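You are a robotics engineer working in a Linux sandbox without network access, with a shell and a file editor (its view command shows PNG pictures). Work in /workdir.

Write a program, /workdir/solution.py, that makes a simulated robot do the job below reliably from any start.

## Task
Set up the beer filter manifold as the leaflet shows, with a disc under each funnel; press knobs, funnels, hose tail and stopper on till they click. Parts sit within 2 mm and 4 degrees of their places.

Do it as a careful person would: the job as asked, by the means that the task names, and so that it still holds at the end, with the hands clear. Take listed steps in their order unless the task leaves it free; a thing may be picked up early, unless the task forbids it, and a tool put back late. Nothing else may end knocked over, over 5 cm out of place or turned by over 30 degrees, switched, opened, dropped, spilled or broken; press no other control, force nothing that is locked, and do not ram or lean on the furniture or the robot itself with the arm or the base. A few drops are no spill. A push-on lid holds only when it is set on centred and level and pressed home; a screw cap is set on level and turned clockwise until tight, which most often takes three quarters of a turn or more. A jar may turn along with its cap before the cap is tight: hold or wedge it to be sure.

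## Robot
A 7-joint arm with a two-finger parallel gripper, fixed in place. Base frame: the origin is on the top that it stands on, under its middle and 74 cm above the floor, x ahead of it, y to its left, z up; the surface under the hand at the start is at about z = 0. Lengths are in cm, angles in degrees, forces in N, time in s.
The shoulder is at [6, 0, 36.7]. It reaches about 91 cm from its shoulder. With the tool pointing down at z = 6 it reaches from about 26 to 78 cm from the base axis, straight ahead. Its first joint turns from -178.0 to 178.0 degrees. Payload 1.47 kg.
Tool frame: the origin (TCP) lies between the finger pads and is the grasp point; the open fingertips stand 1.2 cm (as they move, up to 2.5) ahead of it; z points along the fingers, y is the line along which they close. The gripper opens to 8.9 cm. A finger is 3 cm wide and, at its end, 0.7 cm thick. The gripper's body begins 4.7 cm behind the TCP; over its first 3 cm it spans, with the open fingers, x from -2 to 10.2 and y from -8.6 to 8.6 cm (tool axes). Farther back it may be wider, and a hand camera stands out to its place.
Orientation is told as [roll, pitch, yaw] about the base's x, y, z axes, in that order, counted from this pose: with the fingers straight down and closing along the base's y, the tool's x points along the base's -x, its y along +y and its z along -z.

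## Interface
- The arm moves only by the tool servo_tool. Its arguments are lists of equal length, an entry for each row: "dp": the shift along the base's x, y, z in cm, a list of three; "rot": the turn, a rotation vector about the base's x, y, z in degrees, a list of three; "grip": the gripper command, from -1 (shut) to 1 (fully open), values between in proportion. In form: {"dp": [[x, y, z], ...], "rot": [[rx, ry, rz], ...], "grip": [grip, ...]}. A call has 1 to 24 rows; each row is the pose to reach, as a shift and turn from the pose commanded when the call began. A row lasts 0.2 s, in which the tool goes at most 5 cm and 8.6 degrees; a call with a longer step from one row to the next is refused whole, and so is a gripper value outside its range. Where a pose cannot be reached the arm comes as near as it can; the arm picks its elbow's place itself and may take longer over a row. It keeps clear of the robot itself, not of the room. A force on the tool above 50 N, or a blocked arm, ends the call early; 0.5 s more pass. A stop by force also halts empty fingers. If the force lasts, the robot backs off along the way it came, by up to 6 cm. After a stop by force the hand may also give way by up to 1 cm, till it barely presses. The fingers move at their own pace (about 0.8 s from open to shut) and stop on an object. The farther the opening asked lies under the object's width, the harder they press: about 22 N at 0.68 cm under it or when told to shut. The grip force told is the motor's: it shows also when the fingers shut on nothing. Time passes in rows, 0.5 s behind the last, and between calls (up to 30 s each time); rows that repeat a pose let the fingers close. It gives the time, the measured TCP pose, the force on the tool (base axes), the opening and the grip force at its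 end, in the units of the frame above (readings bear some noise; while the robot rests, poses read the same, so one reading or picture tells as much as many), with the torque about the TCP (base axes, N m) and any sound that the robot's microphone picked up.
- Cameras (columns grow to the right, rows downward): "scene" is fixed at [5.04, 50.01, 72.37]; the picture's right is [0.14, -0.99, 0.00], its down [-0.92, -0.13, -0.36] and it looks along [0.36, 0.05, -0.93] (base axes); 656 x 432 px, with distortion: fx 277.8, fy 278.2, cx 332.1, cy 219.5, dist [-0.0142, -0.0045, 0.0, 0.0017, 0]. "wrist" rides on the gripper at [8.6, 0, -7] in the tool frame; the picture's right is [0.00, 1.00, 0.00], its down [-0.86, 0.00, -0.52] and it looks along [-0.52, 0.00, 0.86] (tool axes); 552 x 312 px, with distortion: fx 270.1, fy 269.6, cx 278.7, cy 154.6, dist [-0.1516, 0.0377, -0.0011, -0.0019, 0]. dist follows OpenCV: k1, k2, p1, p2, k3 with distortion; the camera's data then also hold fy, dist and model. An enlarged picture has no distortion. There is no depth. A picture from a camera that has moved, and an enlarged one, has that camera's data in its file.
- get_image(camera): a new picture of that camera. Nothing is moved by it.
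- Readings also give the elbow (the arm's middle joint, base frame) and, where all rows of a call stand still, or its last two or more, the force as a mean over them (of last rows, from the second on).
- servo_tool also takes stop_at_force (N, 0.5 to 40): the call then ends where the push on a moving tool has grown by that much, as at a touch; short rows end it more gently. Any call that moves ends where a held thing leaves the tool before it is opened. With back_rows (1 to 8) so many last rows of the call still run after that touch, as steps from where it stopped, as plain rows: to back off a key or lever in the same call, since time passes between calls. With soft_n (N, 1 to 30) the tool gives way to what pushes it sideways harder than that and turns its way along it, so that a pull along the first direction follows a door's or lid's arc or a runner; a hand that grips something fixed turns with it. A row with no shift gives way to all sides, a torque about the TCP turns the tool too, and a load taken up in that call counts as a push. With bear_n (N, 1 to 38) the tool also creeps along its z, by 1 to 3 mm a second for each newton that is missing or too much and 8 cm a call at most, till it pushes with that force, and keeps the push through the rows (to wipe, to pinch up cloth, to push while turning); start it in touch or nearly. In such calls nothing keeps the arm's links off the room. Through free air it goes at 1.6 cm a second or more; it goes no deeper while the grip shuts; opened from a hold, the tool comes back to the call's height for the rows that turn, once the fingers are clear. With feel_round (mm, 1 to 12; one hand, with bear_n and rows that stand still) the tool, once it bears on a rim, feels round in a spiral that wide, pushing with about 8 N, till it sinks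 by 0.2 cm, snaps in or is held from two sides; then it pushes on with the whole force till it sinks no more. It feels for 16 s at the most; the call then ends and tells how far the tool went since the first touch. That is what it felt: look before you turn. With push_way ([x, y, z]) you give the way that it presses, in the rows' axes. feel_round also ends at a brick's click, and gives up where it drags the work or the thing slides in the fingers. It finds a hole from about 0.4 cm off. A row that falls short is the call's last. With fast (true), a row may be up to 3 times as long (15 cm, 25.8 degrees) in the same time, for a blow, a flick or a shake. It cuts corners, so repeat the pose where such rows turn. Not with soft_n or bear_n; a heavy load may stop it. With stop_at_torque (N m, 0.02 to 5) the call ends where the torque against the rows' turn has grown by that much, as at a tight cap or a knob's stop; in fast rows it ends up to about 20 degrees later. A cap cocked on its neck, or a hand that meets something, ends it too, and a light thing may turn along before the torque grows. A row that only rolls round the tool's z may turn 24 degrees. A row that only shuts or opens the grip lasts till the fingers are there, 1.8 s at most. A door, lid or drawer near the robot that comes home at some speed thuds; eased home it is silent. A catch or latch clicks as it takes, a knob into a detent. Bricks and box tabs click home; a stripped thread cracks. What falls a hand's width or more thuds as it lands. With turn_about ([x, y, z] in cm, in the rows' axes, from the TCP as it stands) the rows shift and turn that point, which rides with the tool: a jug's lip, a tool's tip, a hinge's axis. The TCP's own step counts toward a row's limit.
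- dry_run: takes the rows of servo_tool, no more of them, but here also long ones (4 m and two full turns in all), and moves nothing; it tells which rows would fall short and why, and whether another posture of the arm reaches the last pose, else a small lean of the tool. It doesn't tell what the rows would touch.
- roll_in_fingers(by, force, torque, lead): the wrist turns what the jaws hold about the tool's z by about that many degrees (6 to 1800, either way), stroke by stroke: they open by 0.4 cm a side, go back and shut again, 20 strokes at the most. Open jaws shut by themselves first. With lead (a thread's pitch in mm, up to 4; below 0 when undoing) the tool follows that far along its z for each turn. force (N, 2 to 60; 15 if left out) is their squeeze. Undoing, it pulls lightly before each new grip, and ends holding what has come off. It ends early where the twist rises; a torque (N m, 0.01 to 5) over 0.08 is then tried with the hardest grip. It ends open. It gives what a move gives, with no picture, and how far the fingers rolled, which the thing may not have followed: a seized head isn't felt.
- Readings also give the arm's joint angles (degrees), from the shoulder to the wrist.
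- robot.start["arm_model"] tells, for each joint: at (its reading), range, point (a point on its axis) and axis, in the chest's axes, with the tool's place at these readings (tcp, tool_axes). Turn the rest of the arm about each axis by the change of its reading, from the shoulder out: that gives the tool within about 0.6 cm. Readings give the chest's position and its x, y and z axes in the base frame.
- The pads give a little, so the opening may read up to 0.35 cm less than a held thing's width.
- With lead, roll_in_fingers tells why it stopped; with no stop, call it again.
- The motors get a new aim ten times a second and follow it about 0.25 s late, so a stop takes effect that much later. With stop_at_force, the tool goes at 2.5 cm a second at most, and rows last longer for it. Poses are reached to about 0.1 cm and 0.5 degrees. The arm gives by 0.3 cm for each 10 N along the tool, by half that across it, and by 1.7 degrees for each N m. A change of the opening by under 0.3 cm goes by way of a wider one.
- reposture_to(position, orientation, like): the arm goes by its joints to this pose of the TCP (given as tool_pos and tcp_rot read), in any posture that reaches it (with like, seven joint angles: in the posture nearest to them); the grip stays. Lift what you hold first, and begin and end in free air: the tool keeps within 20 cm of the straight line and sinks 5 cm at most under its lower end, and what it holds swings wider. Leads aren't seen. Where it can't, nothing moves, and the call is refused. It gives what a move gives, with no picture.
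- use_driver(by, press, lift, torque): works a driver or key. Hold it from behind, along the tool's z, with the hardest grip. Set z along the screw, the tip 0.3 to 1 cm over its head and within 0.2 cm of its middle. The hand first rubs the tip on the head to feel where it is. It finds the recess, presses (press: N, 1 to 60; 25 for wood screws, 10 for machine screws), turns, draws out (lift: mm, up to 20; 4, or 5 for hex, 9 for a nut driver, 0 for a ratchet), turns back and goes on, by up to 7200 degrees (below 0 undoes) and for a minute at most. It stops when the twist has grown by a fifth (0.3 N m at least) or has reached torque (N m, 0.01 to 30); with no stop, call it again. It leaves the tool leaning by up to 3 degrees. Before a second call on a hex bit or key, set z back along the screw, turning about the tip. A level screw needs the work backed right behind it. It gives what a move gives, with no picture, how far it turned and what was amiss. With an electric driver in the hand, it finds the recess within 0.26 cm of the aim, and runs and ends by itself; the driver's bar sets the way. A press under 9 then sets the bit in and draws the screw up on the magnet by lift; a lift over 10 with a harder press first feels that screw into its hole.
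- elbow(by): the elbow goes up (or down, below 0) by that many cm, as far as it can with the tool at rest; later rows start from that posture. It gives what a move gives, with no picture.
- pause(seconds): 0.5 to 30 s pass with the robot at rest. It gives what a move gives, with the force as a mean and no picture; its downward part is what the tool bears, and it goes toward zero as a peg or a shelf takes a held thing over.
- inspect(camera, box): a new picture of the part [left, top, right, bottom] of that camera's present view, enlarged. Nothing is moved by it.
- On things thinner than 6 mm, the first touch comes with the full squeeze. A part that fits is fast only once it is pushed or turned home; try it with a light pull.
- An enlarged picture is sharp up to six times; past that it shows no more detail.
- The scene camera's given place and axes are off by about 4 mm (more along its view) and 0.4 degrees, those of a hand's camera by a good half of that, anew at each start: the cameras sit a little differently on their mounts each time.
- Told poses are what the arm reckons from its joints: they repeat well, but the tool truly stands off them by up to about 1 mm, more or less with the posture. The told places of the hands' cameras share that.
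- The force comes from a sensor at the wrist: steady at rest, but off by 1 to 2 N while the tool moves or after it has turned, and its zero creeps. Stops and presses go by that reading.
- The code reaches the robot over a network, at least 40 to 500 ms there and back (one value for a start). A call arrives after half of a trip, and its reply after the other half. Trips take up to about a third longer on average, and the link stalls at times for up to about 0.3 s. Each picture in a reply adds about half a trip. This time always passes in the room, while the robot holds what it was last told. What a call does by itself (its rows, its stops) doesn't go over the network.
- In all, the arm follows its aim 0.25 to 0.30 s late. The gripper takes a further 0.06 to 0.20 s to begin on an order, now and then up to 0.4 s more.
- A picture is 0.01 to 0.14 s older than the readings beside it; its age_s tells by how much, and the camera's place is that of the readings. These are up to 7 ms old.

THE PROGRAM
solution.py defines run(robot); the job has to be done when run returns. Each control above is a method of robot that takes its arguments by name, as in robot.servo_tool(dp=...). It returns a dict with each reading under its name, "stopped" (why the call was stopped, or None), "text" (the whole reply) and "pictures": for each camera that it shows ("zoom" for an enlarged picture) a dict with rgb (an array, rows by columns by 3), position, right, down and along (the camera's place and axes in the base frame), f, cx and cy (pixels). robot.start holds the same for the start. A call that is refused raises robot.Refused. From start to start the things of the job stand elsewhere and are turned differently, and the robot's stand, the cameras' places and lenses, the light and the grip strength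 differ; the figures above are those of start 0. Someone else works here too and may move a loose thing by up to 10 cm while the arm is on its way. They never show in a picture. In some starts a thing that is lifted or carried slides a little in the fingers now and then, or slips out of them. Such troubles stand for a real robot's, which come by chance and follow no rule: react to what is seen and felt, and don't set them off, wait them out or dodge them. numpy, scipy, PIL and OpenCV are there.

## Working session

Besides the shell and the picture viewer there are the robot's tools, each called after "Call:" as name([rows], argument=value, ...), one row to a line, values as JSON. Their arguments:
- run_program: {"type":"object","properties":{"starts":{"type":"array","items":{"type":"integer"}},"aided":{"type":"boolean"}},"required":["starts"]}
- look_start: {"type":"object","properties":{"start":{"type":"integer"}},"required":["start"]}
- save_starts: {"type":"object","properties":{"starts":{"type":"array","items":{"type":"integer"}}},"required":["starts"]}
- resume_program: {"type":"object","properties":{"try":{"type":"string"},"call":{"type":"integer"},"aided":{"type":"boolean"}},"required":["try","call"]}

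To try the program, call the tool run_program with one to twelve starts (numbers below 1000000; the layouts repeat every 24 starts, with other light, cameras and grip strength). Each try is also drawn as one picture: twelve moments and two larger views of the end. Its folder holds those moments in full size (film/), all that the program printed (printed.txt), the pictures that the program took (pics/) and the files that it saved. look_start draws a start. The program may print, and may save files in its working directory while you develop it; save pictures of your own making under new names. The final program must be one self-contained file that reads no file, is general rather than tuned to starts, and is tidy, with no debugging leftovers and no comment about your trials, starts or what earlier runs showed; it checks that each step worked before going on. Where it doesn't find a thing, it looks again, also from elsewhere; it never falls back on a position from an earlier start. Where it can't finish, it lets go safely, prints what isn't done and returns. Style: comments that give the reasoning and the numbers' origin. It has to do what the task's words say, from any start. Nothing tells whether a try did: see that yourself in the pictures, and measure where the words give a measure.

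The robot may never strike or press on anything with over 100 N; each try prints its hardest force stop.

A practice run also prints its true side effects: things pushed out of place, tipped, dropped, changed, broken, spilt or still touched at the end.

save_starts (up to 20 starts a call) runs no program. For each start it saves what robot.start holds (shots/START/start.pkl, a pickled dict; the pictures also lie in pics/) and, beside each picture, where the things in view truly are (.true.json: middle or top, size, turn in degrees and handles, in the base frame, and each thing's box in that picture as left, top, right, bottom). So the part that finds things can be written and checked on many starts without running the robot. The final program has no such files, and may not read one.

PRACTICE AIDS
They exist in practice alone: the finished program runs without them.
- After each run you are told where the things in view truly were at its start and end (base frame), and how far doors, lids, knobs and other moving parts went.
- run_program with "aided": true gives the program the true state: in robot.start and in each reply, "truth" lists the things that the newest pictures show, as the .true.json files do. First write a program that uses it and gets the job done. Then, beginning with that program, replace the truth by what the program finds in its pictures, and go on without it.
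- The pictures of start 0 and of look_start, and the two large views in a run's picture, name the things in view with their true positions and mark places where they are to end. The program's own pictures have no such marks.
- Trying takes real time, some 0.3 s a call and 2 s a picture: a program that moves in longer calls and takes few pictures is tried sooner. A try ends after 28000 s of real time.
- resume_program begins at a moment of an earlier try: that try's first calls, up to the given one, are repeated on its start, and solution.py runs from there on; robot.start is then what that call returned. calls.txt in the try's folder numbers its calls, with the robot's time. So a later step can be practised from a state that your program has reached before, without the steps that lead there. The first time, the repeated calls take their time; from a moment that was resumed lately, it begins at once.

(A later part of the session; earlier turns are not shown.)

Call:
run_program(starts=[34,35,48,49,50,51,52,54], aided=true)

```text
start 34: the program ran to its end; ended at 1657 s after 1032 calls; force stops 0; side effects: none; picture: runs/036_start34/film.png
truly, at the start (base frame, cm): filter manifold middle [31.7, 2.4, 4.1], turned -91.0 degrees; filter head middle [44.9, -41.7, 2.7], turned -111.0 degrees; sintered disc middle [26.6, -24.7, 2.1], turned -74.0 degrees; funnel lid middle [24.8, 32.5, 1.4], turned -100.0 degrees; filter head middle [12.6, -26.1, 3.7], turned -64.0 degrees; sintered disc middle [28.9, -32.3, 2.1], turned -74.0 degrees; funnel lid middle [45.4, 18.7, 1.4], turned -127.0 degrees; filter head middle [11.9, -43.5, 2.7], turned -136.0 degrees; sintered disc middle [31.1, -40.0, 2.1], turned -74.0 degrees; funnel lid middle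 [35.4, 37.7, 1.4], turned -86.0 degrees; filter funnel middle [45.3, 6.5, 3.4], turned 21.0 degrees; valve knob middle [17.8, 30.6, 1.0], turned -109.0 degrees; filter funnel middle [18.9, 23.5, 3.4], turned -48.0 degrees; valve knob middle [23.9, 41.3, 1.0], turned -117.0 degrees; filter funnel middle [11.8, 47.7, 3.4], turned -142.0 degrees; valve knob middle [42.3, 44.5, 1.0], turned 175.0 degrees
truly, at the end (base frame, cm): filter manifold middle [31.2, 2.3, 4.1], turned -89.0 degrees; funnel lid middle [31.4, 2.3, 17.6], turned -169.0 degrees; funnel lid middle [31.2, 11.8, 17.6], turned -147.0 degrees; funnel lid middle [31.5, -7.2, 17.6], turned -151.0 degrees; filter funnel middle [31.2, 11.9, 13.5], turned 35.0 degrees; valve knob middle [26.1, 11.8, 5.8], turned -57.0 degrees; filter funnel middle [31.3, 2.3, 13.5], turned 12.0 degrees; valve knob middle [26.2, 2.3, 5.8], turned 148.0 degrees; filter funnel middle [31.5, -7.2, 13.5], turned 119.0 degrees; valve knob middle [26.3, -7.2, 5.8], turned 33.0 degrees; hose tail middle [31.5, -13.2, 7.5], turned 154.0 degrees; end stopper middle [31.2, 17.8, 6.6], turned -105.0 degrees; manifold leaflet middle [61.9, 3.0, 13.3], turned -90.0 degrees; fitting holder middle [44.0, -27.0, 1.3], turned -90.0 degrees; filter head holder middle [12.4, -26.1, 1.8], turned -63.0 degrees
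Looking again, as the valve knob is not home.
Looking again, as the valve knob is not home.
Looking again, as it slipped out of the fingers.
Looking again, as the black port is not as it was left.
Looking again, as the filter head lies otherwise than it seemed.
Looking again, as the filter head is not where it was.
Looking again, as the right socket is not as it was left.
Looking again, as it slipped out of the fingers.

start 35: the program ran to its end; ended at 1446 s after 782 calls; force stops 0; side effects: none; picture: runs/036_start35/film.png
truly, at the start (base frame, cm): filter manifold middle [28.1, 16.4, 4.1], turned -95.0 degrees; filter head middle [43.4, -36.5, 2.7], turned -1.0 degrees; sintered disc middle [30.8, -13.4, 2.1], turned -84.0 degrees; funnel lid middle [23.5, 50.2, 1.4], turned 5.0 degrees; filter head middle [27.7, -41.6, 2.7], turned -141.0 degrees; sintered disc middle [31.6, -21.4, 2.1], turned -84.0 degrees; funnel lid middle [2.0, 24.4, 1.4], turned 130.0 degrees; filter head middle [14.3, -33.9, 2.7], turned 14.0 degrees; sintered disc middle [32.4, -29.3, 2.1], turned -84.0 degrees; funnel lid middle [14.7, 43.2, 1.4], turned 129.0 degrees; filter funnel middle [33.2, 48.7, 3.4], turned -33.0 degrees; valve knob middle [45.8, 53.6, 1.0], turned -128.0 degrees; filter funnel middle [4.3, 55.7, 3.4], turned -110.0 degrees; valve knob middle [44.7, 34.9, 1.0], turned 156.0 degrees; filter funnel middle [23.9, 60.4, 3.4], turned 66.0 degrees; valve knob middle [0.3, 43.5, 1.0], turned -107.0 degrees
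truly, at the end (base frame, cm): filter manifold middle [28.0, 16.3, 4.1], turned -95.0 degrees; funnel lid middle [28.2, 16.3, 17.6], turned -53.0 degrees; funnel lid middle [27.4, 6.8, 17.6], turned 57.0 degrees; funnel lid middle [29.1, 25.8, 17.6], turned 104.0 degrees; filter funnel middle [29.1, 25.7, 13.5], turned -45.0 degrees; valve knob middle [22.2, 7.3, 5.8], turned 76.0 degrees; filter funnel middle [27.4, 6.8, 13.5], turned 179.0 degrees; valve knob middle [23.9, 26.2, 5.8], turned -151.0 degrees; filter funnel middle [28.2, 16.3, 13.5], turned -44.0 degrees; valve knob middle [23.0, 16.8, 5.8], turned -145.0 degrees; hose tail middle [26.8, 0.9, 7.5], turned 60.0 degrees; end stopper middle [29.6, 31.7, 6.6], turned -83.0 degrees
Looking again, as the valve knob is not home.
Looking again, as the valve knob is not home.
Looking again, as the stopper lies otherwise than it seemed.
Looking again, as there is no way to grasp the disc.
Looking again, as the lid is not where it was.

start 48: the program ran to its end; ended at 1142 s after 698 calls; force stops 0; side effects: none; picture: runs/036_start48/film.png
truly, at the start (base frame, cm): filter manifold middle [28.4, 20.9, 4.1], turned 90.0 degrees; filter head middle [17.4, 17.7, 2.7], turned 69.0 degrees; sintered disc middle [26.0, -3.2, 2.1], turned -89.0 degrees; funnel lid middle [43.5, 52.7, 1.4], turned 167.0 degrees; filter head middle [36.3, -22.3, 2.7], turned 13.0 degrees; sintered disc middle [26.1, -11.2, 2.1], turned -89.0 degrees; funnel lid middle [1.0, 69.1, 1.4], turned 148.0 degrees; filter head middle [49.6, -14.6, 2.7], turned -108.0 degrees; sintered disc middle [26.2, -19.2, 2.1], turned -89.0 degrees; funnel lid middle [18.9, 50.4, 1.4], turned -82.0 degrees; filter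 funnel middle [6.9, 45.0, 3.4], turned -99.0 degrees; valve knob middle [44.7, 62.9, 1.0], turned 53.0 degrees; filter funnel middle [10.0, 56.3, 3.4], turned 95.0 degrees; valve knob middle [29.8, 72.3, 1.0], turned -39.0 degrees; filter funnel middle [19.8, 65.2, 3.4], turned 17.0 degrees; valve knob middle [33.0, 65.1, 1.0], turned 159.0 degrees
truly, at the end (base frame, cm): filter manifold middle [28.3, 20.9, 4.1], turned 90.0 degrees; funnel lid middle [28.2, 21.0, 17.6], turned 159.0 degrees; funnel lid middle [28.1, 30.3, 17.6], turned 112.0 degrees; funnel lid middle [28.2, 11.4, 17.6], turned -132.0 degrees; filter funnel middle [28.2, 11.4, 13.5], turned -164.0 degrees; valve knob middle [33.4, 20.9, 5.8], turned 166.0 degrees; filter funnel middle [28.2, 20.9, 13.5], turned 28.0 degrees; valve knob middle [33.4, 30.4, 5.8], turned 66.0 degrees; filter funnel middle [28.1, 30.4, 13.5], turned -11.0 degrees; valve knob middle [33.4, 11.4, 5.8], turned -145.0 degrees; hose tail middle [28.1, 36.4, 7.5], turned -98.0 degrees; end stopper middle [28.2, 5.4, 6.6], turned -88.0 degrees; manifold leaflet middle [54.5, 21.4, 13.3], turned -90.0 degrees
Looking again, as the stopper is not home.

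start 49: the program ran to its end; ended at 1085 s after 706 calls; force stops 0; side effects: none; picture: runs/036_start49/film.png
truly, at the start (base frame, cm): filter manifold middle [30.2, 12.2, 4.1], turned -89.0 degrees; filter head middle [45.4, -0.4, 2.7], turned -52.0 degrees; sintered disc middle [30.8, -14.6, 2.1], turned -78.0 degrees; funnel lid middle [9.9, 25.6, 1.4], turned -154.0 degrees; filter head middle [20.1, -29.6, 3.2], turned -97.0 degrees; sintered disc middle [32.4, -22.4, 2.1], turned -78.0 degrees; funnel lid middle [13.0, 60.7, 1.4], turned 158.0 degrees; filter head middle [21.4, -37.4, 2.7], turned -79.0 degrees; sintered disc middle [34.1, -30.3, 2.1], turned -78.0 degrees; funnel lid middle [42.9, 38.8, 1.4], turned -84.0 degrees; filter funnel middle [36.8, 49.2, 3.4], turned 139.0 degrees; valve knob middle [22.2, 38.6, 1.0], turned 157.0 degrees; filter funnel middle [24.3, 47.3, 3.4], turned 143.0 degrees; valve knob middle [18.2, 20.4, 1.0], turned -19.0 degrees; filter funnel middle [30.1, 57.8, 3.4], turned 90.0 degrees; valve knob middle [47.0, 19.9, 1.0], turned 111.0 degrees
truly, at the end (base frame, cm): filter manifold middle [30.1, 12.2, 4.1], turned -89.0 degrees; funnel lid middle [30.1, 21.7, 17.6], turned -158.0 degrees; funnel lid middle [30.5, 2.8, 17.6], turned 89.0 degrees; funnel lid middle [30.3, 12.2, 17.6], turned -103.0 degrees; filter funnel middle [30.2, 12.2, 13.5], turned 123.0 degrees; valve knob middle [25.3, 2.6, 5.8], turned -91.0 degrees; filter funnel middle [30.1, 21.7, 13.5], turned 142.0 degrees; valve knob middle [24.8, 21.6, 5.8], turned -63.0 degrees; filter funnel middle [30.5, 2.8, 13.5], turned 51.0 degrees; valve knob middle [25.1, 12.1, 5.8], turned 166.0 degrees; hose tail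 middle [30.7, -3.2, 7.5], turned 97.0 degrees; end stopper middle [29.9, 27.7, 6.6], turned 160.0 degrees; manifold leaflet middle [61.1, 10.6, 13.3], turned -89.0 degrees; fitting holder middle [44.0, -17.0, 1.3], turned -90.0 degrees; disc rest middle [32.4, -22.4, 0.9], turned -78.0 degrees
Looking again, as the valve knob is not where it was.
Looking again, as there is no way to grasp the disc.

start 50: the program ran to its end; ended at 1139 s after 732 calls; force stops 0; side effects: none; picture: runs/036_start50/film.png
truly, at the start (base frame, cm): filter manifold middle [29.5, 14.8, 4.1], turned -78.0 degrees; filter head middle [44.6, 5.4, 2.7], turned -7.0 degrees; sintered disc middle [32.0, -10.5, 2.1], turned -87.0 degrees; funnel lid middle [6.4, 28.3, 1.4], turned 16.0 degrees; filter head middle [22.7, -19.7, 3.7], turned -93.0 degrees; sintered disc middle [32.4, -18.5, 2.1], turned -87.0 degrees; funnel lid middle [45.0, 31.5, 1.4], turned 116.0 degrees; filter head middle [12.9, -30.0, 2.7], turned 11.0 degrees; sintered disc middle [32.9, -26.5, 2.1], turned -87.0 degrees; funnel lid middle [51.3, 40.7, 1.4], turned -104.0 degrees; filter funnel middle [29.1, 62.9, 3.4], turned 100.0 degrees; valve knob middle [44.5, 44.0, 1.0], turned -23.0 degrees; filter funnel middle [23.8, 51.6, 3.4], turned 115.0 degrees; valve knob middle [3.1, 56.3, 1.0], turned 125.0 degrees; filter funnel middle [10.7, 46.9, 3.4], turned 129.0 degrees; valve knob middle [35.9, 46.2, 1.0], turned 36.0 degrees
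truly, at the end (base frame, cm): filter manifold middle [29.4, 14.8, 4.1], turned -78.0 degrees; funnel lid middle [29.6, 14.8, 17.6], turned -22.0 degrees; funnel lid middle [27.7, 24.1, 17.6], turned 125.0 degrees; funnel lid middle [31.6, 5.5, 17.6], turned -131.0 degrees; filter funnel middle [31.5, 5.5, 13.5], turned 74.0 degrees; valve knob middle [24.5, 13.8, 5.8], turned 8.0 degrees; filter funnel middle [27.7, 24.1, 13.5], turned 90.0 degrees; valve knob middle [26.4, 4.5, 5.8], turned 132.0 degrees; filter funnel middle [29.6, 14.8, 13.5], turned 95.0 degrees; valve knob middle [22.6, 23.1, 5.8], turned 121.0 degrees; hose tail middle [32.7, -0.4, 7.5], turned 31.0 degrees; end stopper middle [26.5, 30.0, 6.6], turned 58.0 degrees; manifold leaflet middle [61.9, 13.0, 13.3], turned -90.0 degrees; disc rest middle [32.4, -18.5, 0.9], turned -87.0 degrees; fitting holder middle [44.0, -17.0, 1.3], turned -90.0 degrees
Looking again, as the valve knob is not where it was.

start 51: the program ran to its end; ended at 1400 s after 870 calls; force stops 0; side effects: none; picture: runs/036_start51/film.png
truly, at the start (base frame, cm): filter manifold middle [31.3, -17.0, 4.1], turned -90.0 degrees; filter head middle [23.1, -41.5, 1.9], turned -104.0 degrees; sintered disc middle [33.4, -41.1, 2.1], turned -90.0 degrees; funnel lid middle [39.5, 12.8, 1.4], turned -14.0 degrees; filter head middle [27.2, -69.5, 2.7], turned -145.0 degrees; sintered disc middle [33.4, -49.1, 2.1], turned -90.0 degrees; funnel lid middle [37.7, 26.7, 1.4], turned -104.0 degrees; filter head middle [18.5, -68.3, 2.7], turned -99.0 degrees; sintered disc middle [33.4, -57.1, 2.1], turned -90.0 degrees; funnel lid middle [48.9, 20.5, 1.4], turned 81.0 degrees; filter funnel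 middle [42.6, -11.1, 3.4], turned 98.0 degrees; valve knob middle [43.4, 5.1, 1.0], turned -13.0 degrees; filter funnel middle [50.0, 30.9, 3.4], turned -92.0 degrees; valve knob middle [20.7, -9.8, 1.0], turned 130.0 degrees; filter funnel middle [26.8, 15.6, 3.4], turned 121.0 degrees; valve knob middle [21.1, -2.5, 1.0], turned 134.0 degrees
truly, at the end (base frame, cm): filter manifold middle [31.3, -17.0, 4.1], turned -90.0 degrees; filter head middle [31.5, -7.5, 8.3], turned 60.0 degrees; funnel lid middle [31.5, -7.5, 17.6], turned -48.0 degrees; funnel lid middle [31.4, -26.5, 17.6], turned 171.0 degrees; funnel lid middle [31.5, -17.0, 17.6], turned 24.0 degrees; filter funnel middle [31.5, -7.5, 13.5], turned -1.0 degrees; valve knob middle [26.2, -26.5, 5.8], turned -161.0 degrees; filter funnel middle [31.4, -26.5, 13.5], turned 5.0 degrees; valve knob middle [26.2, -7.5, 5.8], turned -164.0 degrees; filter funnel middle [31.4, -17.0, 13.5], turned 69.0 degrees; valve knob middle [26.2, -17.0, 5.8], turned -44.0 degrees; hose tail middle [31.4, -32.5, 7.5], turned -86.0 degrees; end stopper middle [31.4, -1.5, 6.6], turned -65.0 degrees; manifold leaflet middle [61.9, -17.0, 13.3], turned -90.0 degrees; disc rest middle [33.4, -49.1, 0.9], turned -90.0 degrees; fitting holder middle [44.0, -47.0, 1.3], turned -90.0 degrees
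Looking again, as the stopper lies otherwise than it seemed.
Looking again, as the filter head lies otherwise than it seemed.
Looking again, as the filter head lies otherwise than it seemed.
Looking again, as it slipped out of the fingers.
Looking again, as it slipped out of the fingers.
Looking again, as no funnel showed.

start 52: the program ran to its end; ended at 1376 s after 744 calls; force stops 0; side effects: none; picture: runs/036_start52/film.png
truly, at the start (base frame, cm): filter manifold middle [28.9, 12.0, 4.1], turned -84.0 degrees; filter head middle [27.3, -13.3, 2.0], turned 80.0 degrees; sintered disc middle [33.1, -14.8, 2.1], turned -84.0 degrees; funnel lid middle [25.5, 41.4, 1.4], turned 143.0 degrees; sintered disc middle [33.9, -22.7, 2.1], turned -84.0 degrees; funnel lid middle [51.1, 42.6, 1.4], turned -26.0 degrees; filter head middle [39.1, -43.3, 2.7], turned 26.0 degrees; sintered disc middle [34.7, -30.7, 2.1], turned -84.0 degrees; funnel lid middle [37.9, 63.5, 1.4], turned 116.0 degrees; filter funnel middle [12.3, 36.6, 3.4], turned -21.0 degrees; valve knob middle [42.7, 31.6, 1.0], turned -17.0 degrees; filter funnel middle [1.1, 36.5, 3.4], turned 94.0 degrees; valve knob middle [34.5, 45.4, 1.0], turned 104.0 degrees; filter funnel middle [11.4, 58.4, 3.4], turned 75.0 degrees; valve knob middle [41.3, 20.0, 1.0], turned 72.0 degrees; hose tail middle [45.5, 3.4, 2.5], turned 73.0 degrees
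truly, at the end (base frame, cm): filter manifold middle [28.8, 12.0, 4.1], turned -84.0 degrees; funnel lid middle [28.1, 21.5, 17.6], turned 125.0 degrees; funnel lid middle [29.0, 12.0, 17.6], turned -46.0 degrees; funnel lid middle [30.0, 2.6, 17.6], turned 84.0 degrees; filter funnel middle [28.1, 21.5, 13.5], turned -88.0 degrees; valve knob middle [23.8, 11.5, 5.8], turned 39.0 degrees; filter funnel middle [29.0, 12.0, 13.5], turned 35.0 degrees; valve knob middle [24.8, 2.1, 5.8], turned 75.0 degrees; filter funnel middle [30.0, 2.6, 13.5], turned -7.0 degrees; valve knob middle [22.9, 21.0, 5.8], turned -173.0 degrees; hose tail middle [30.6, -3.4, 7.5], turned 67.0 degrees; end stopper middle [27.4, 27.5, 6.6], turned 11.0 degrees; fitting holder middle [44.0, -17.0, 1.3], turned -90.0 degrees; filter head holder middle [21.5, -20.6, 1.8], turned -92.0 degrees; manifold leaflet middle [61.3, 14.0, 13.3], turned -92.0 degrees; disc rest middle [33.9, -22.7, 0.9], turned -84.0 degrees
Looking again, as there is no way to grasp the disc.
Looking again, as it slipped out of the fingers.
Looking again, as the funnel is not home.

start 54: the program ran to its end; ended at 990 s after 1108 calls; force stops 0; side effects: none; picture: runs/036_start54/film.png
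truly, at the start (base frame, cm): filter manifold middle [27.8, 7.2, 4.1], turned -87.0 degrees; filter head middle [26.0, -44.8, 2.7], turned -9.0 degrees; sintered disc middle [28.7, -18.0, 2.1], turned -90.0 degrees; funnel lid middle [40.9, 17.5, 1.4], turned 123.0 degrees; filter head middle [7.2, -28.0, 2.7], turned -114.0 degrees; sintered disc middle [28.7, -26.0, 2.1], turned -90.0 degrees; funnel lid middle [56.7, 47.3, 1.4], turned 142.0 degrees; filter head middle [50.2, -31.7, 2.7], turned -90.0 degrees; sintered disc middle [28.7, -34.0, 2.1], turned -90.0 degrees; funnel lid middle [19.6, 45.3, 1.4], turned -120.0 degrees; filter funnel middle [26.0, 33.3, 3.4], turned 0.0 degrees; valve knob middle [14.8, 26.5, 1.0], turned -36.0 degrees; filter funnel middle [5.3, 36.8, 3.4], turned -21.0 degrees; valve knob middle [45.4, 45.5, 1.0], turned -15.0 degrees; filter funnel middle [22.5, 56.8, 3.4], turned 65.0 degrees; valve knob middle [44.6, 37.4, 1.0], turned -152.0 degrees
truly, at the end (base frame, cm): filter manifold middle [27.8, 7.2, 4.1], turned -87.0 degrees; filter head middle [26.0, -44.8, 2.7], turned -9.0 degrees; sintered disc middle [28.7, -18.0, 2.1], turned -90.0 degrees; funnel lid middle [40.9, 17.5, 1.4], turned 123.0 degrees; filter head middle [7.2, -28.0, 2.7], turned -114.0 degrees; sintered disc middle [28.7, -26.0, 2.1], turned -90.0 degrees; funnel lid middle [56.7, 47.3, 1.4], turned 142.0 degrees; filter head middle [50.2, -31.7, 2.7], turned -90.0 degrees; sintered disc middle [28.7, -34.0, 2.1], turned -90.0 degrees; funnel lid middle [19.6, 45.3, 1.4], turned -120.0 degrees; filter funnel middle [26.0, 33.3, 3.4], turned 0.0 degrees; valve knob middle [14.8, 26.5, 1.0], turned -36.0 degrees; filter funnel middle [5.3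, 36.8, 3.4], turned -21.0 degrees; valve knob middle [45.4, 45.5, 1.0], turned -15.0 degrees; filter funnel middle [22.5, 56.8, 3.4], turned 65.0 degrees; valve knob middle [44.6, 37.4, 1.0], turned -152.0 degrees
Looking again, as the leaflet or the manifold did not show.
Looking again, as the leaflet or the manifold did not show.
Looking again, as the leaflet or the manifold did not show.
Looking again, as the leaflet or the manifold did not show.
Looking again, as the leaflet or the manifold did not show.
Looking again, as the leaflet or the manifold did not show.
Looking again, as the leaflet or the manifold did not show.
Looking again, as the leaflet or the manifold did not show.
Looking again, as the leaflet or the manifold did not show.
Looking again, as the leaflet or the manifold did not show.
Looking again, as the leaflet or the manifold did not show.
Looking again, as the leaflet or the manifold did not show.
Looking again, as the leaflet or the manifold did not show.
Looking again, as the leaflet or the manifold did not show.
Looking again, as the leaflet or the manifold did not show.
Looking again, as the leaflet or the manifold did not show.
Looking again, as the leaflet or the manifold did not show.
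Looking again, as the leaflet or the manifold did not show.
Looking again, as the leaflet or the manifold did not show.
Looking again, as the leaflet or the manifold did not show.
Looking again, as the leaflet or the manifold did not show.
Looking again, as the leaflet or the manifold did not show.
Looking again, as the leaflet or the manifold did not show.
Looking again, as the leaflet or the manifold did not show.
Stopped, as a valve knob could not be put on.
Not done: the valve knob on the left valve.
Not done: the valve knob on the middle valve.
Not done: the valve knob on the right valve.
Not done: the hose tail on the red port.
Not done: the stopper on the black port.
Not done: the filter head on the left socket.
Not done: the disc on the left socket.
Not done: the funnel on the left socket.
Not done: the lid on the left socket.
Not done: the filter head on the middle socket.
Not done: the disc on the middle socket.
Not done: the funnel on the middle socket.
Not done: the lid on the middle socket.
Not done: the filter head on the right socket.
Not done: the disc on the right socket.
Not done: the funnel on the right socket.
Not done: the lid on the right socket.
```

```bash
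cd /workdir; python dev/brief.py runs/036_start* | cut -c1-220 | uniq | head -150
```

```text
===== runs/036_start34
   #73 found 17; weak:  
#73 PLAN valve knob [17.69, 30.63, 0.0] t0 -> left valve a0 w2.4 tip [0.0, 0.25] gaps 0.86 0.81
   #101 FEEL [-0.61, 0.25, 1.2] 
   #102 ['heard: pop'] 
   #103 insert True [-0.61, 0.18, 0.36] F [0.11, -1.1, -0.69] ['snap', 'pop', 'snap'] 
   #106 check valve knob False 0.9 dz 0.01 off 0.77 tilt 0.21 views 1 
   #106 PRINT Looking again, as the valve knob is not home. 
   #112 check valve knob False 0.8 dz 0.05 off 0.7 tilt 0.14 views 2 
#112 PLAN valve knob [26.12, 11.72, 4.85] t0 -> left valve a0 w2.4 tip [0.0, 0.05] gaps 0.18 0.64
   #116 look 0.91 d [-0.01, -0.03, -0.05] tilt 0.0 low 4.8 along% 0.0 
   #119 look 0.85 d [-0.01, 0.03, 0.04] tilt 0.0 low 4.85 along% 0.0 
   #123 ['heard: pop'] 
   #125 seat True 0.69 d [-0.67, -0.22] 
#134 PLAN valve knob [23.71, 41.29, 0.0] t0 -> middle valve a-6 w2.4 tip [-0.06, 0.4] gaps 3.95 0.8
   #154 unmoved True 0.28 if moved [0.31, 0.01, 0.12] 
   #160 ['heard: pop'] 
   #162 PRINT Looking again, as the valve knob is not home. 
   #173 PRESSED ['snap', 'pop', 'snap'] 
#181 PLAN valve knob [42.02, 44.57, 0.0] t0 -> right valve a-6 w2.4 tip [-0.06, 0.4] gaps 3.64 0.85
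   #185 seat True 0.78 d [0.23, 0.05] 
   #202 ['heard: thud'] 
   #202 STOPPED stopped in row 17: the held thing left the tool; the commanded pose is now the measured one [41.79, -5.82, 11.07] [0.0, 1.8, -1.4] 0.0 
   #202 PRINT Looking again, as it slipped out of the fingers. 
   #209 check valve knob False 0.0 dz 0.0 off 0.02 tilt 3.51 views 2 
   #226 look_round [26.25, -7.25, 4.8] gone [] new [] 
   #236 look_round [41.79, -5.82, 11.07] gone [] new [('valve knob', [49.0, -4.6, 1.0], 0, np.float64(0.91))] 
#236 PLAN valve knob [49.03, -4.57, 0.0] t0 -> right valve a-6 w2.4 tip [0.54, 0.39] gaps 1.02 0.79
   #255 unmoved True 0.27 if moved [0.44, 0.03, 0.03] 
#293 PLAN stopper [22.28, -46.74, 0.0] t0 -> black port a0 w2.1 tip [0.0, 1.55] gaps 4.25 0.34
   #297 seat False 0.08 d [0.0, 0.0] 
   #300 seat False 0.11 d [0.0, 0.0] 
   #300 PRINT Looking again, as the black port is not as it was left. 
   #347 found 13; weak:  
   #356 check stopper False 0.3 dz 0.31 off 0.89 tilt 0.38 views 2 
   #365 look_round [31.25, 17.79, 5.0] gone [] new [] 
#393 PLAN filter head [12.51, -25.99, 1.0] t0 -> [26.23, 50.07, 0.0] a0 w4.8 tip [0.0, 3.48] gaps 0.61 6.73
   #409 load 0.62 d [-1.0, 0.01, -0.61] turn [0.13, -23.57, 0.0] 
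#417 PLAN filter head [44.61, -41.57, 1.0] t0 -> left socket a0 w4.8 tip [0.0, 3.48] gaps 5.71 2.49
   #426 look 0.79 d [0.13, -0.13, -1.0] tilt 0.0 low 0.0 along% 0.09 
   #426 PRINT Looking again, as the filter head lies otherwise than it seemed. 
#456 PLAN filter head [26.16, 50.05, 0.0] t0 -> middle socket a0 w4.8 tip [0.0, 3.48] gaps 7.98 2.78
   #464 look none 
   #464 PRINT Looking again, as the filter head is not where it was. 
   #474 look_round [26.16, 50.05, 2.65] gone [] new [('filter head', [26.6, 50.4, 1.7], 68, np.float64(0.59))] 
#474 PLAN filter head [24.79, 48.76, 0.71] t67 -> middle socket a40 w4.8 tip [0.74, 3.74] gaps 27.5 1.82
   #496 load 0.76 d [-0.31, 0.01, 0.14] turn [-0.09, -5.35, -0.07] 
   #505 check filter head True 0.73 dz -0.02 off 0.1 tilt 1.91 views 1 
#765 PLAN funnel [11.83, 47.56, 0.0] t0 -> right socket a0 w5.6 tip [0.0, 4.3] gaps 15.12 4.32
   #769 below disc False 0.93 dz 0.32 off 0.09 tilt 4.14 views 1 
   #772 below disc False 0.84 dz 0.35 off 0.09 tilt 4.26 views 1 
   #772 PRINT Looking again, as the right socket is not as it was left. 
   #820 found 4; weak:  
   #828 check funnel False 0.0 dz -0.1 off 0.11 tilt 1.88 views 2 
   #843 look_round [31.41, -7.24, 10.1] gone [] new [] 
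#906 PLAN lid [24.76, 32.5, 0.0] t0 -> middle socket a0 w1.6 tip [0.0, 1.15] gaps 4.35 4.41
   #923 ['heard: thud'] 
   #923 STOPPED stopped in row 19: the held thing left the tool; the commanded pose is now the measured one [45.15, 18.77, 12.06] [0.1, -2.9, 0.0] 0.0 
   #923 PRINT Looking again, as it slipped out of the fingers. 
   #931 check lid False 0.0 dz -0.28 off 0.13 tilt 3.2 views 2 
   #946 look_round [31.26, 2.27, 16.22] gone [] new [] 
   #956 look_round [45.15, 18.77, 12.06] gone [] new [('lid', [44.1, 27.6, 1.4], 0, np.float64(0.95))] 
#985 PLAN lid [35.34, 37.68, 0.0] t0 -> right socket a0 w1.6 tip [0.0, 1.15] gaps 11.2 4.61
   #1031 END (1562s)
===== runs/036_start35
   #72 found 17; weak:  
#97 PLAN valve knob [0.44, 43.62, 0.0] t0 -> middle valve a0 w2.4 tip [0.0, 0.25] gaps 4.1 0.83
   #126 PRINT Looking again, as the valve knob is not home. 
   #137 PRESSED ['snap'] 
#143 PLAN valve knob [45.94, 53.42, 0.0] t0 -> right valve a-13 w2.4 tip [-0.09, 0.56] gaps 3.85 0.85
   #177 PRINT Looking again, as the valve knob is not home. 
   #189 PRESSED ['snap'] 
#225 PLAN stopper [42.19, 5.97, 1.0] t0 -> black port a0 w2.1 tip [0.0, 1.55] gaps 6.9 0.34
   #234 look 0.7 d [-0.14, 0.1, -1.0] tilt 0.0 low 0.0 along% -1.01 
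   #234 PRINT Looking again, as the stopper lies otherwise than it seemed. 
#260 PLAN filter head [14.15, -33.94, 0.0] t0 -> left socket a0 w4.8 tip [0.0, 3.48] gaps 4.45 2.48
   #269 look 0.62 d [0.32, 0.11, -0.6] tilt 0.0 low -0.6 along% 0.0 
   #272 look 0.54 d [-0.32, 0.02, 0.6] tilt 0.0 low 0.0 along% 2.21 
#291 PLAN filter head [43.35, -36.83, 0.0] t0 -> middle socket a0 w4.8 tip [0.0, 3.48] gaps 7.48 2.48
   #300 look 0.65 d [0.02, 0.31, 0.0] tilt 0.0 low 0.0 along% 0.38 
#351 PLAN disc [31.53, -21.53, 1.8] t0 -> left socket a0 w4.0 tip [0.0, -0.9] gaps 0.3 4.71
   #409 PRINT Looking again, as there is no way to grasp the disc. 
   #420 look_round [32.26, -29.48, 2.1] gone [] new [('disc', [30.8, -13.5, 2.1], 0, np.float64(0.98))] 
#622 PLAN lid [2.08, 24.45, 0.0] t0 -> [2.03, -37.79, 0.0] a-6 w1.6 tip [-0.06, 1.25] gaps 0.41 13.45
#677 PLAN lid [23.71, 50.11, 0.0] t0 -> middle socket a0 w1.6 tip [0.0, 1.15] gaps 10.6 4.75
   #688 look none 
   #689 PRINT Looking again, as the lid is not where it was. 
   #698 look_round [23.61, 50.11, 1.4] gone [] new [('lid', [14.7, 50.6, 1.4], 0, np.float64(0.94))] 
#731 PLAN lid [2.01, -37.76, 0.0] t0 -> right socket a0 w1.6 tip [0.0, 1.15] gaps 15.43 4.76
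   #782 END (1129s)
===== runs/036_start48
   #74 found 17; weak:  
#198 PLAN stopper [42.04, 22.99, 0.0] t0 -> black port a0 w2.1 tip [0.0, 1.55] gaps 1.41 0.42
   #229 check stopper False 0.55 dz 0.61 off 0.07 tilt 3.76 views 1 
   #229 PRINT Looking again, as the stopper is not home. 
   #235 check stopper True 0.54 dz 0.05 off 0.05 tilt 0.68 views 2 
#494 PLAN funnel [6.99, 44.97, 0.0] t0 -> left socket a0 w5.6 tip [0.0, 4.3] gaps 4.07 5.17
   #497 below disc False 0.84 dz 0.08 off 0.03 tilt 4.42 views 1 
#645 PLAN lid [1.04, 69.15, 0.0] t0 -> right socket a0 w1.6 tip [0.0, 1.15] gaps 44.22 4.69
   #698 END (879s)
===== runs/036_start49
   #73 found 17; weak:  
#130 PLAN valve knob [22.12, 38.53, 0.0] t0 -> right valve a-6 w2.4 tip [0.54, 0.39] gaps 3.53 0.82
   #141 look none 
   #142 PRINT Looking again, as the valve knob is not where it was. 
   #152 look_round [22.25, 38.55, 1.0] gone [] new [('valve knob', [19.2, 44.2, 1.0], 0, np.float64(0.88))] 
#269 PLAN filter head [20.06, -29.4, 0.0] t0 -> middle socket a-6 w4.8 tip [-1.2, 3.75] gaps 0.55 2.95
   #294 load 0.86 d [0.17, -0.03, -0.48] turn [0.96, -0.37, -0.1] 
#303 PLAN filter head [21.33, -37.39, 0.0] t0 -> right socket a0 w4.8 tip [0.0, 3.48] gaps 4.59 2.42
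   #334 PRINT Looking again, as there is no way to grasp the disc. 
   #343 look_round [32.37, -22.41, 2.1] gone [] new [('disc', [30.8, -14.6, 2.1], 0, np.float64(0.99))] 
#654 PLAN lid [12.96, 60.62, 0.0] t0 -> right socket a0 w1.6 tip [0.0, 1.15] gaps 39.97 4.23
   #706 END (932s)
===== runs/036_start50
   #72 found 17; weak: head[22.9, -19.6, 1.0]:0.61 
#133 PLAN valve knob [2.8, 56.44, 0.0] t0 -> right valve a-6 w2.4 tip [-0.06, 0.4] gaps 4.81 0.81
   #144 look none 
   #145 PRINT Looking again, as the valve knob is not where it was. 
   #154 look_round [3.04, 56.29, 1.0] gone [] new [('valve knob', [-3.8, 55.0, 1.0], 0, np.float64(0.85))] 
#213 PLAN stopper [50.14, -14.65, 0.0] t0 -> black port a0 w2.1 tip [0.0, 1.55] gaps 1.69 0.37
   #243 FEEL [0.06, 0.05, 1.06] 
#275 PLAN filter head [22.87, -19.6, 1.0] t0 -> [44.84, -37.51, 0.0] a0 w4.8 tip [0.0, 3.48] gaps 0.61 9.99
   #291 load 0.72 d [-0.2, -0.01, 0.07] turn [-0.13, -3.44, -0.0] 
#564 PLAN funnel [10.49, 46.94, 0.0] t0 -> middle socket a0 w5.6 tip [0.0, 4.3] gaps 13.12 3.97
   #567 below disc True 0.99 dz -0.09 off 0.04 tilt 0.79 views 1 
#685 PLAN lid [51.15, 40.96, 0.0] t0 -> right socket a0 w1.6 tip [0.0, 1.15] gaps 4.58 4.07
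   #732 END (933s)
===== runs/036_start51
   #73 found 17; weak: head[20.8, -40.2, 1.3]:0.57t75 
#73 PLAN valve knob [20.76, -9.74, 0.0] t0 -> left valve a-25 w2.4 tip [-0.06, 0.81] gaps 0.74 0.78
#100 PLAN valve knob [21.11, -2.43, 0.0] t0 -> middle valve a-25 w2.4 tip [-0.06, 0.81] gaps 1.17 1.01
#193 PLAN stopper [49.05, -15.7, 1.0] t0 -> black port a0 w2.1 tip [0.0, 1.55] gaps 1.44 0.35
   #201 look 0.65 d [-0.05, -0.1, -1.0] tilt 0.0 low 0.0 along% -0.91 
   #201 PRINT Looking again, as the stopper lies otherwise than it seemed. 
#230 PLAN filter head [20.83, -40.25, 1.33] t75 -> left socket a-40 w4.8 tip [-0.74, 3.74] gaps 1.55 2.83
#261 PLAN filter head [27.34, -69.08, 1.0] t0 -> middle socket a-6 w4.8 tip [-0.12, 3.48] gaps 4.05 2.83
   #273 look 0.75 d [-0.07, -0.35, -1.0] tilt 0.0 low 0.0 along% 0.03 
   #273 PRINT Looking again, as the filter head lies otherwise than it seemed. 
#273 PLAN filter head [27.26, -69.42, 0.0] t0 -> middle socket a-6 w4.8 tip [-0.12, 3.48] gaps 3.73 2.75
   #299 load 0.66 d [0.0, -0.0, 0.26] turn [-0.06, -4.14, 0.01] 
#308 PLAN filter head [18.66, -68.13, 1.0] t0 -> right socket a0 w4.8 tip [0.0, 3.48] gaps 6.77 2.39
   #317 look 0.66 d [-0.11, -0.2, -1.0] tilt 0.0 low 0.0 along% 0.3 
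   #317 PRINT Looking again, as the filter head lies otherwise than it seemed. 
#317 PLAN filter head [18.55, -68.33, 0.0] t0 -> right socket a0 w4.8 tip [0.0, 3.48] gaps 6.64 2.39
   #339 STOPPED stopped in row 11: the held thing left the tool; the commanded pose is now the measured one [23.51, -57.9, 13.98] [0.2, -0.3, -0.3] 0.0 
   #339 PRINT Looking again, as it slipped out of the fingers. 
   #347 check filter head False 0.07 dz 2.6 off 1.37 tilt 1.58 views 2 
   #356 look_round [31.42, -26.46, 5.6] gone [] new [] 
   #366 look_round [23.51, -57.9, 13.98] gone [] new [('filter head', [24.4, -60.6, 1.7], 68, np.float64(0.51))] 
#366 PLAN filter head [22.72, -62.38, 0.71] t67 -> right socket a-25 w4.8 tip [-0.46, 3.63] gaps 1.74 2.71
```

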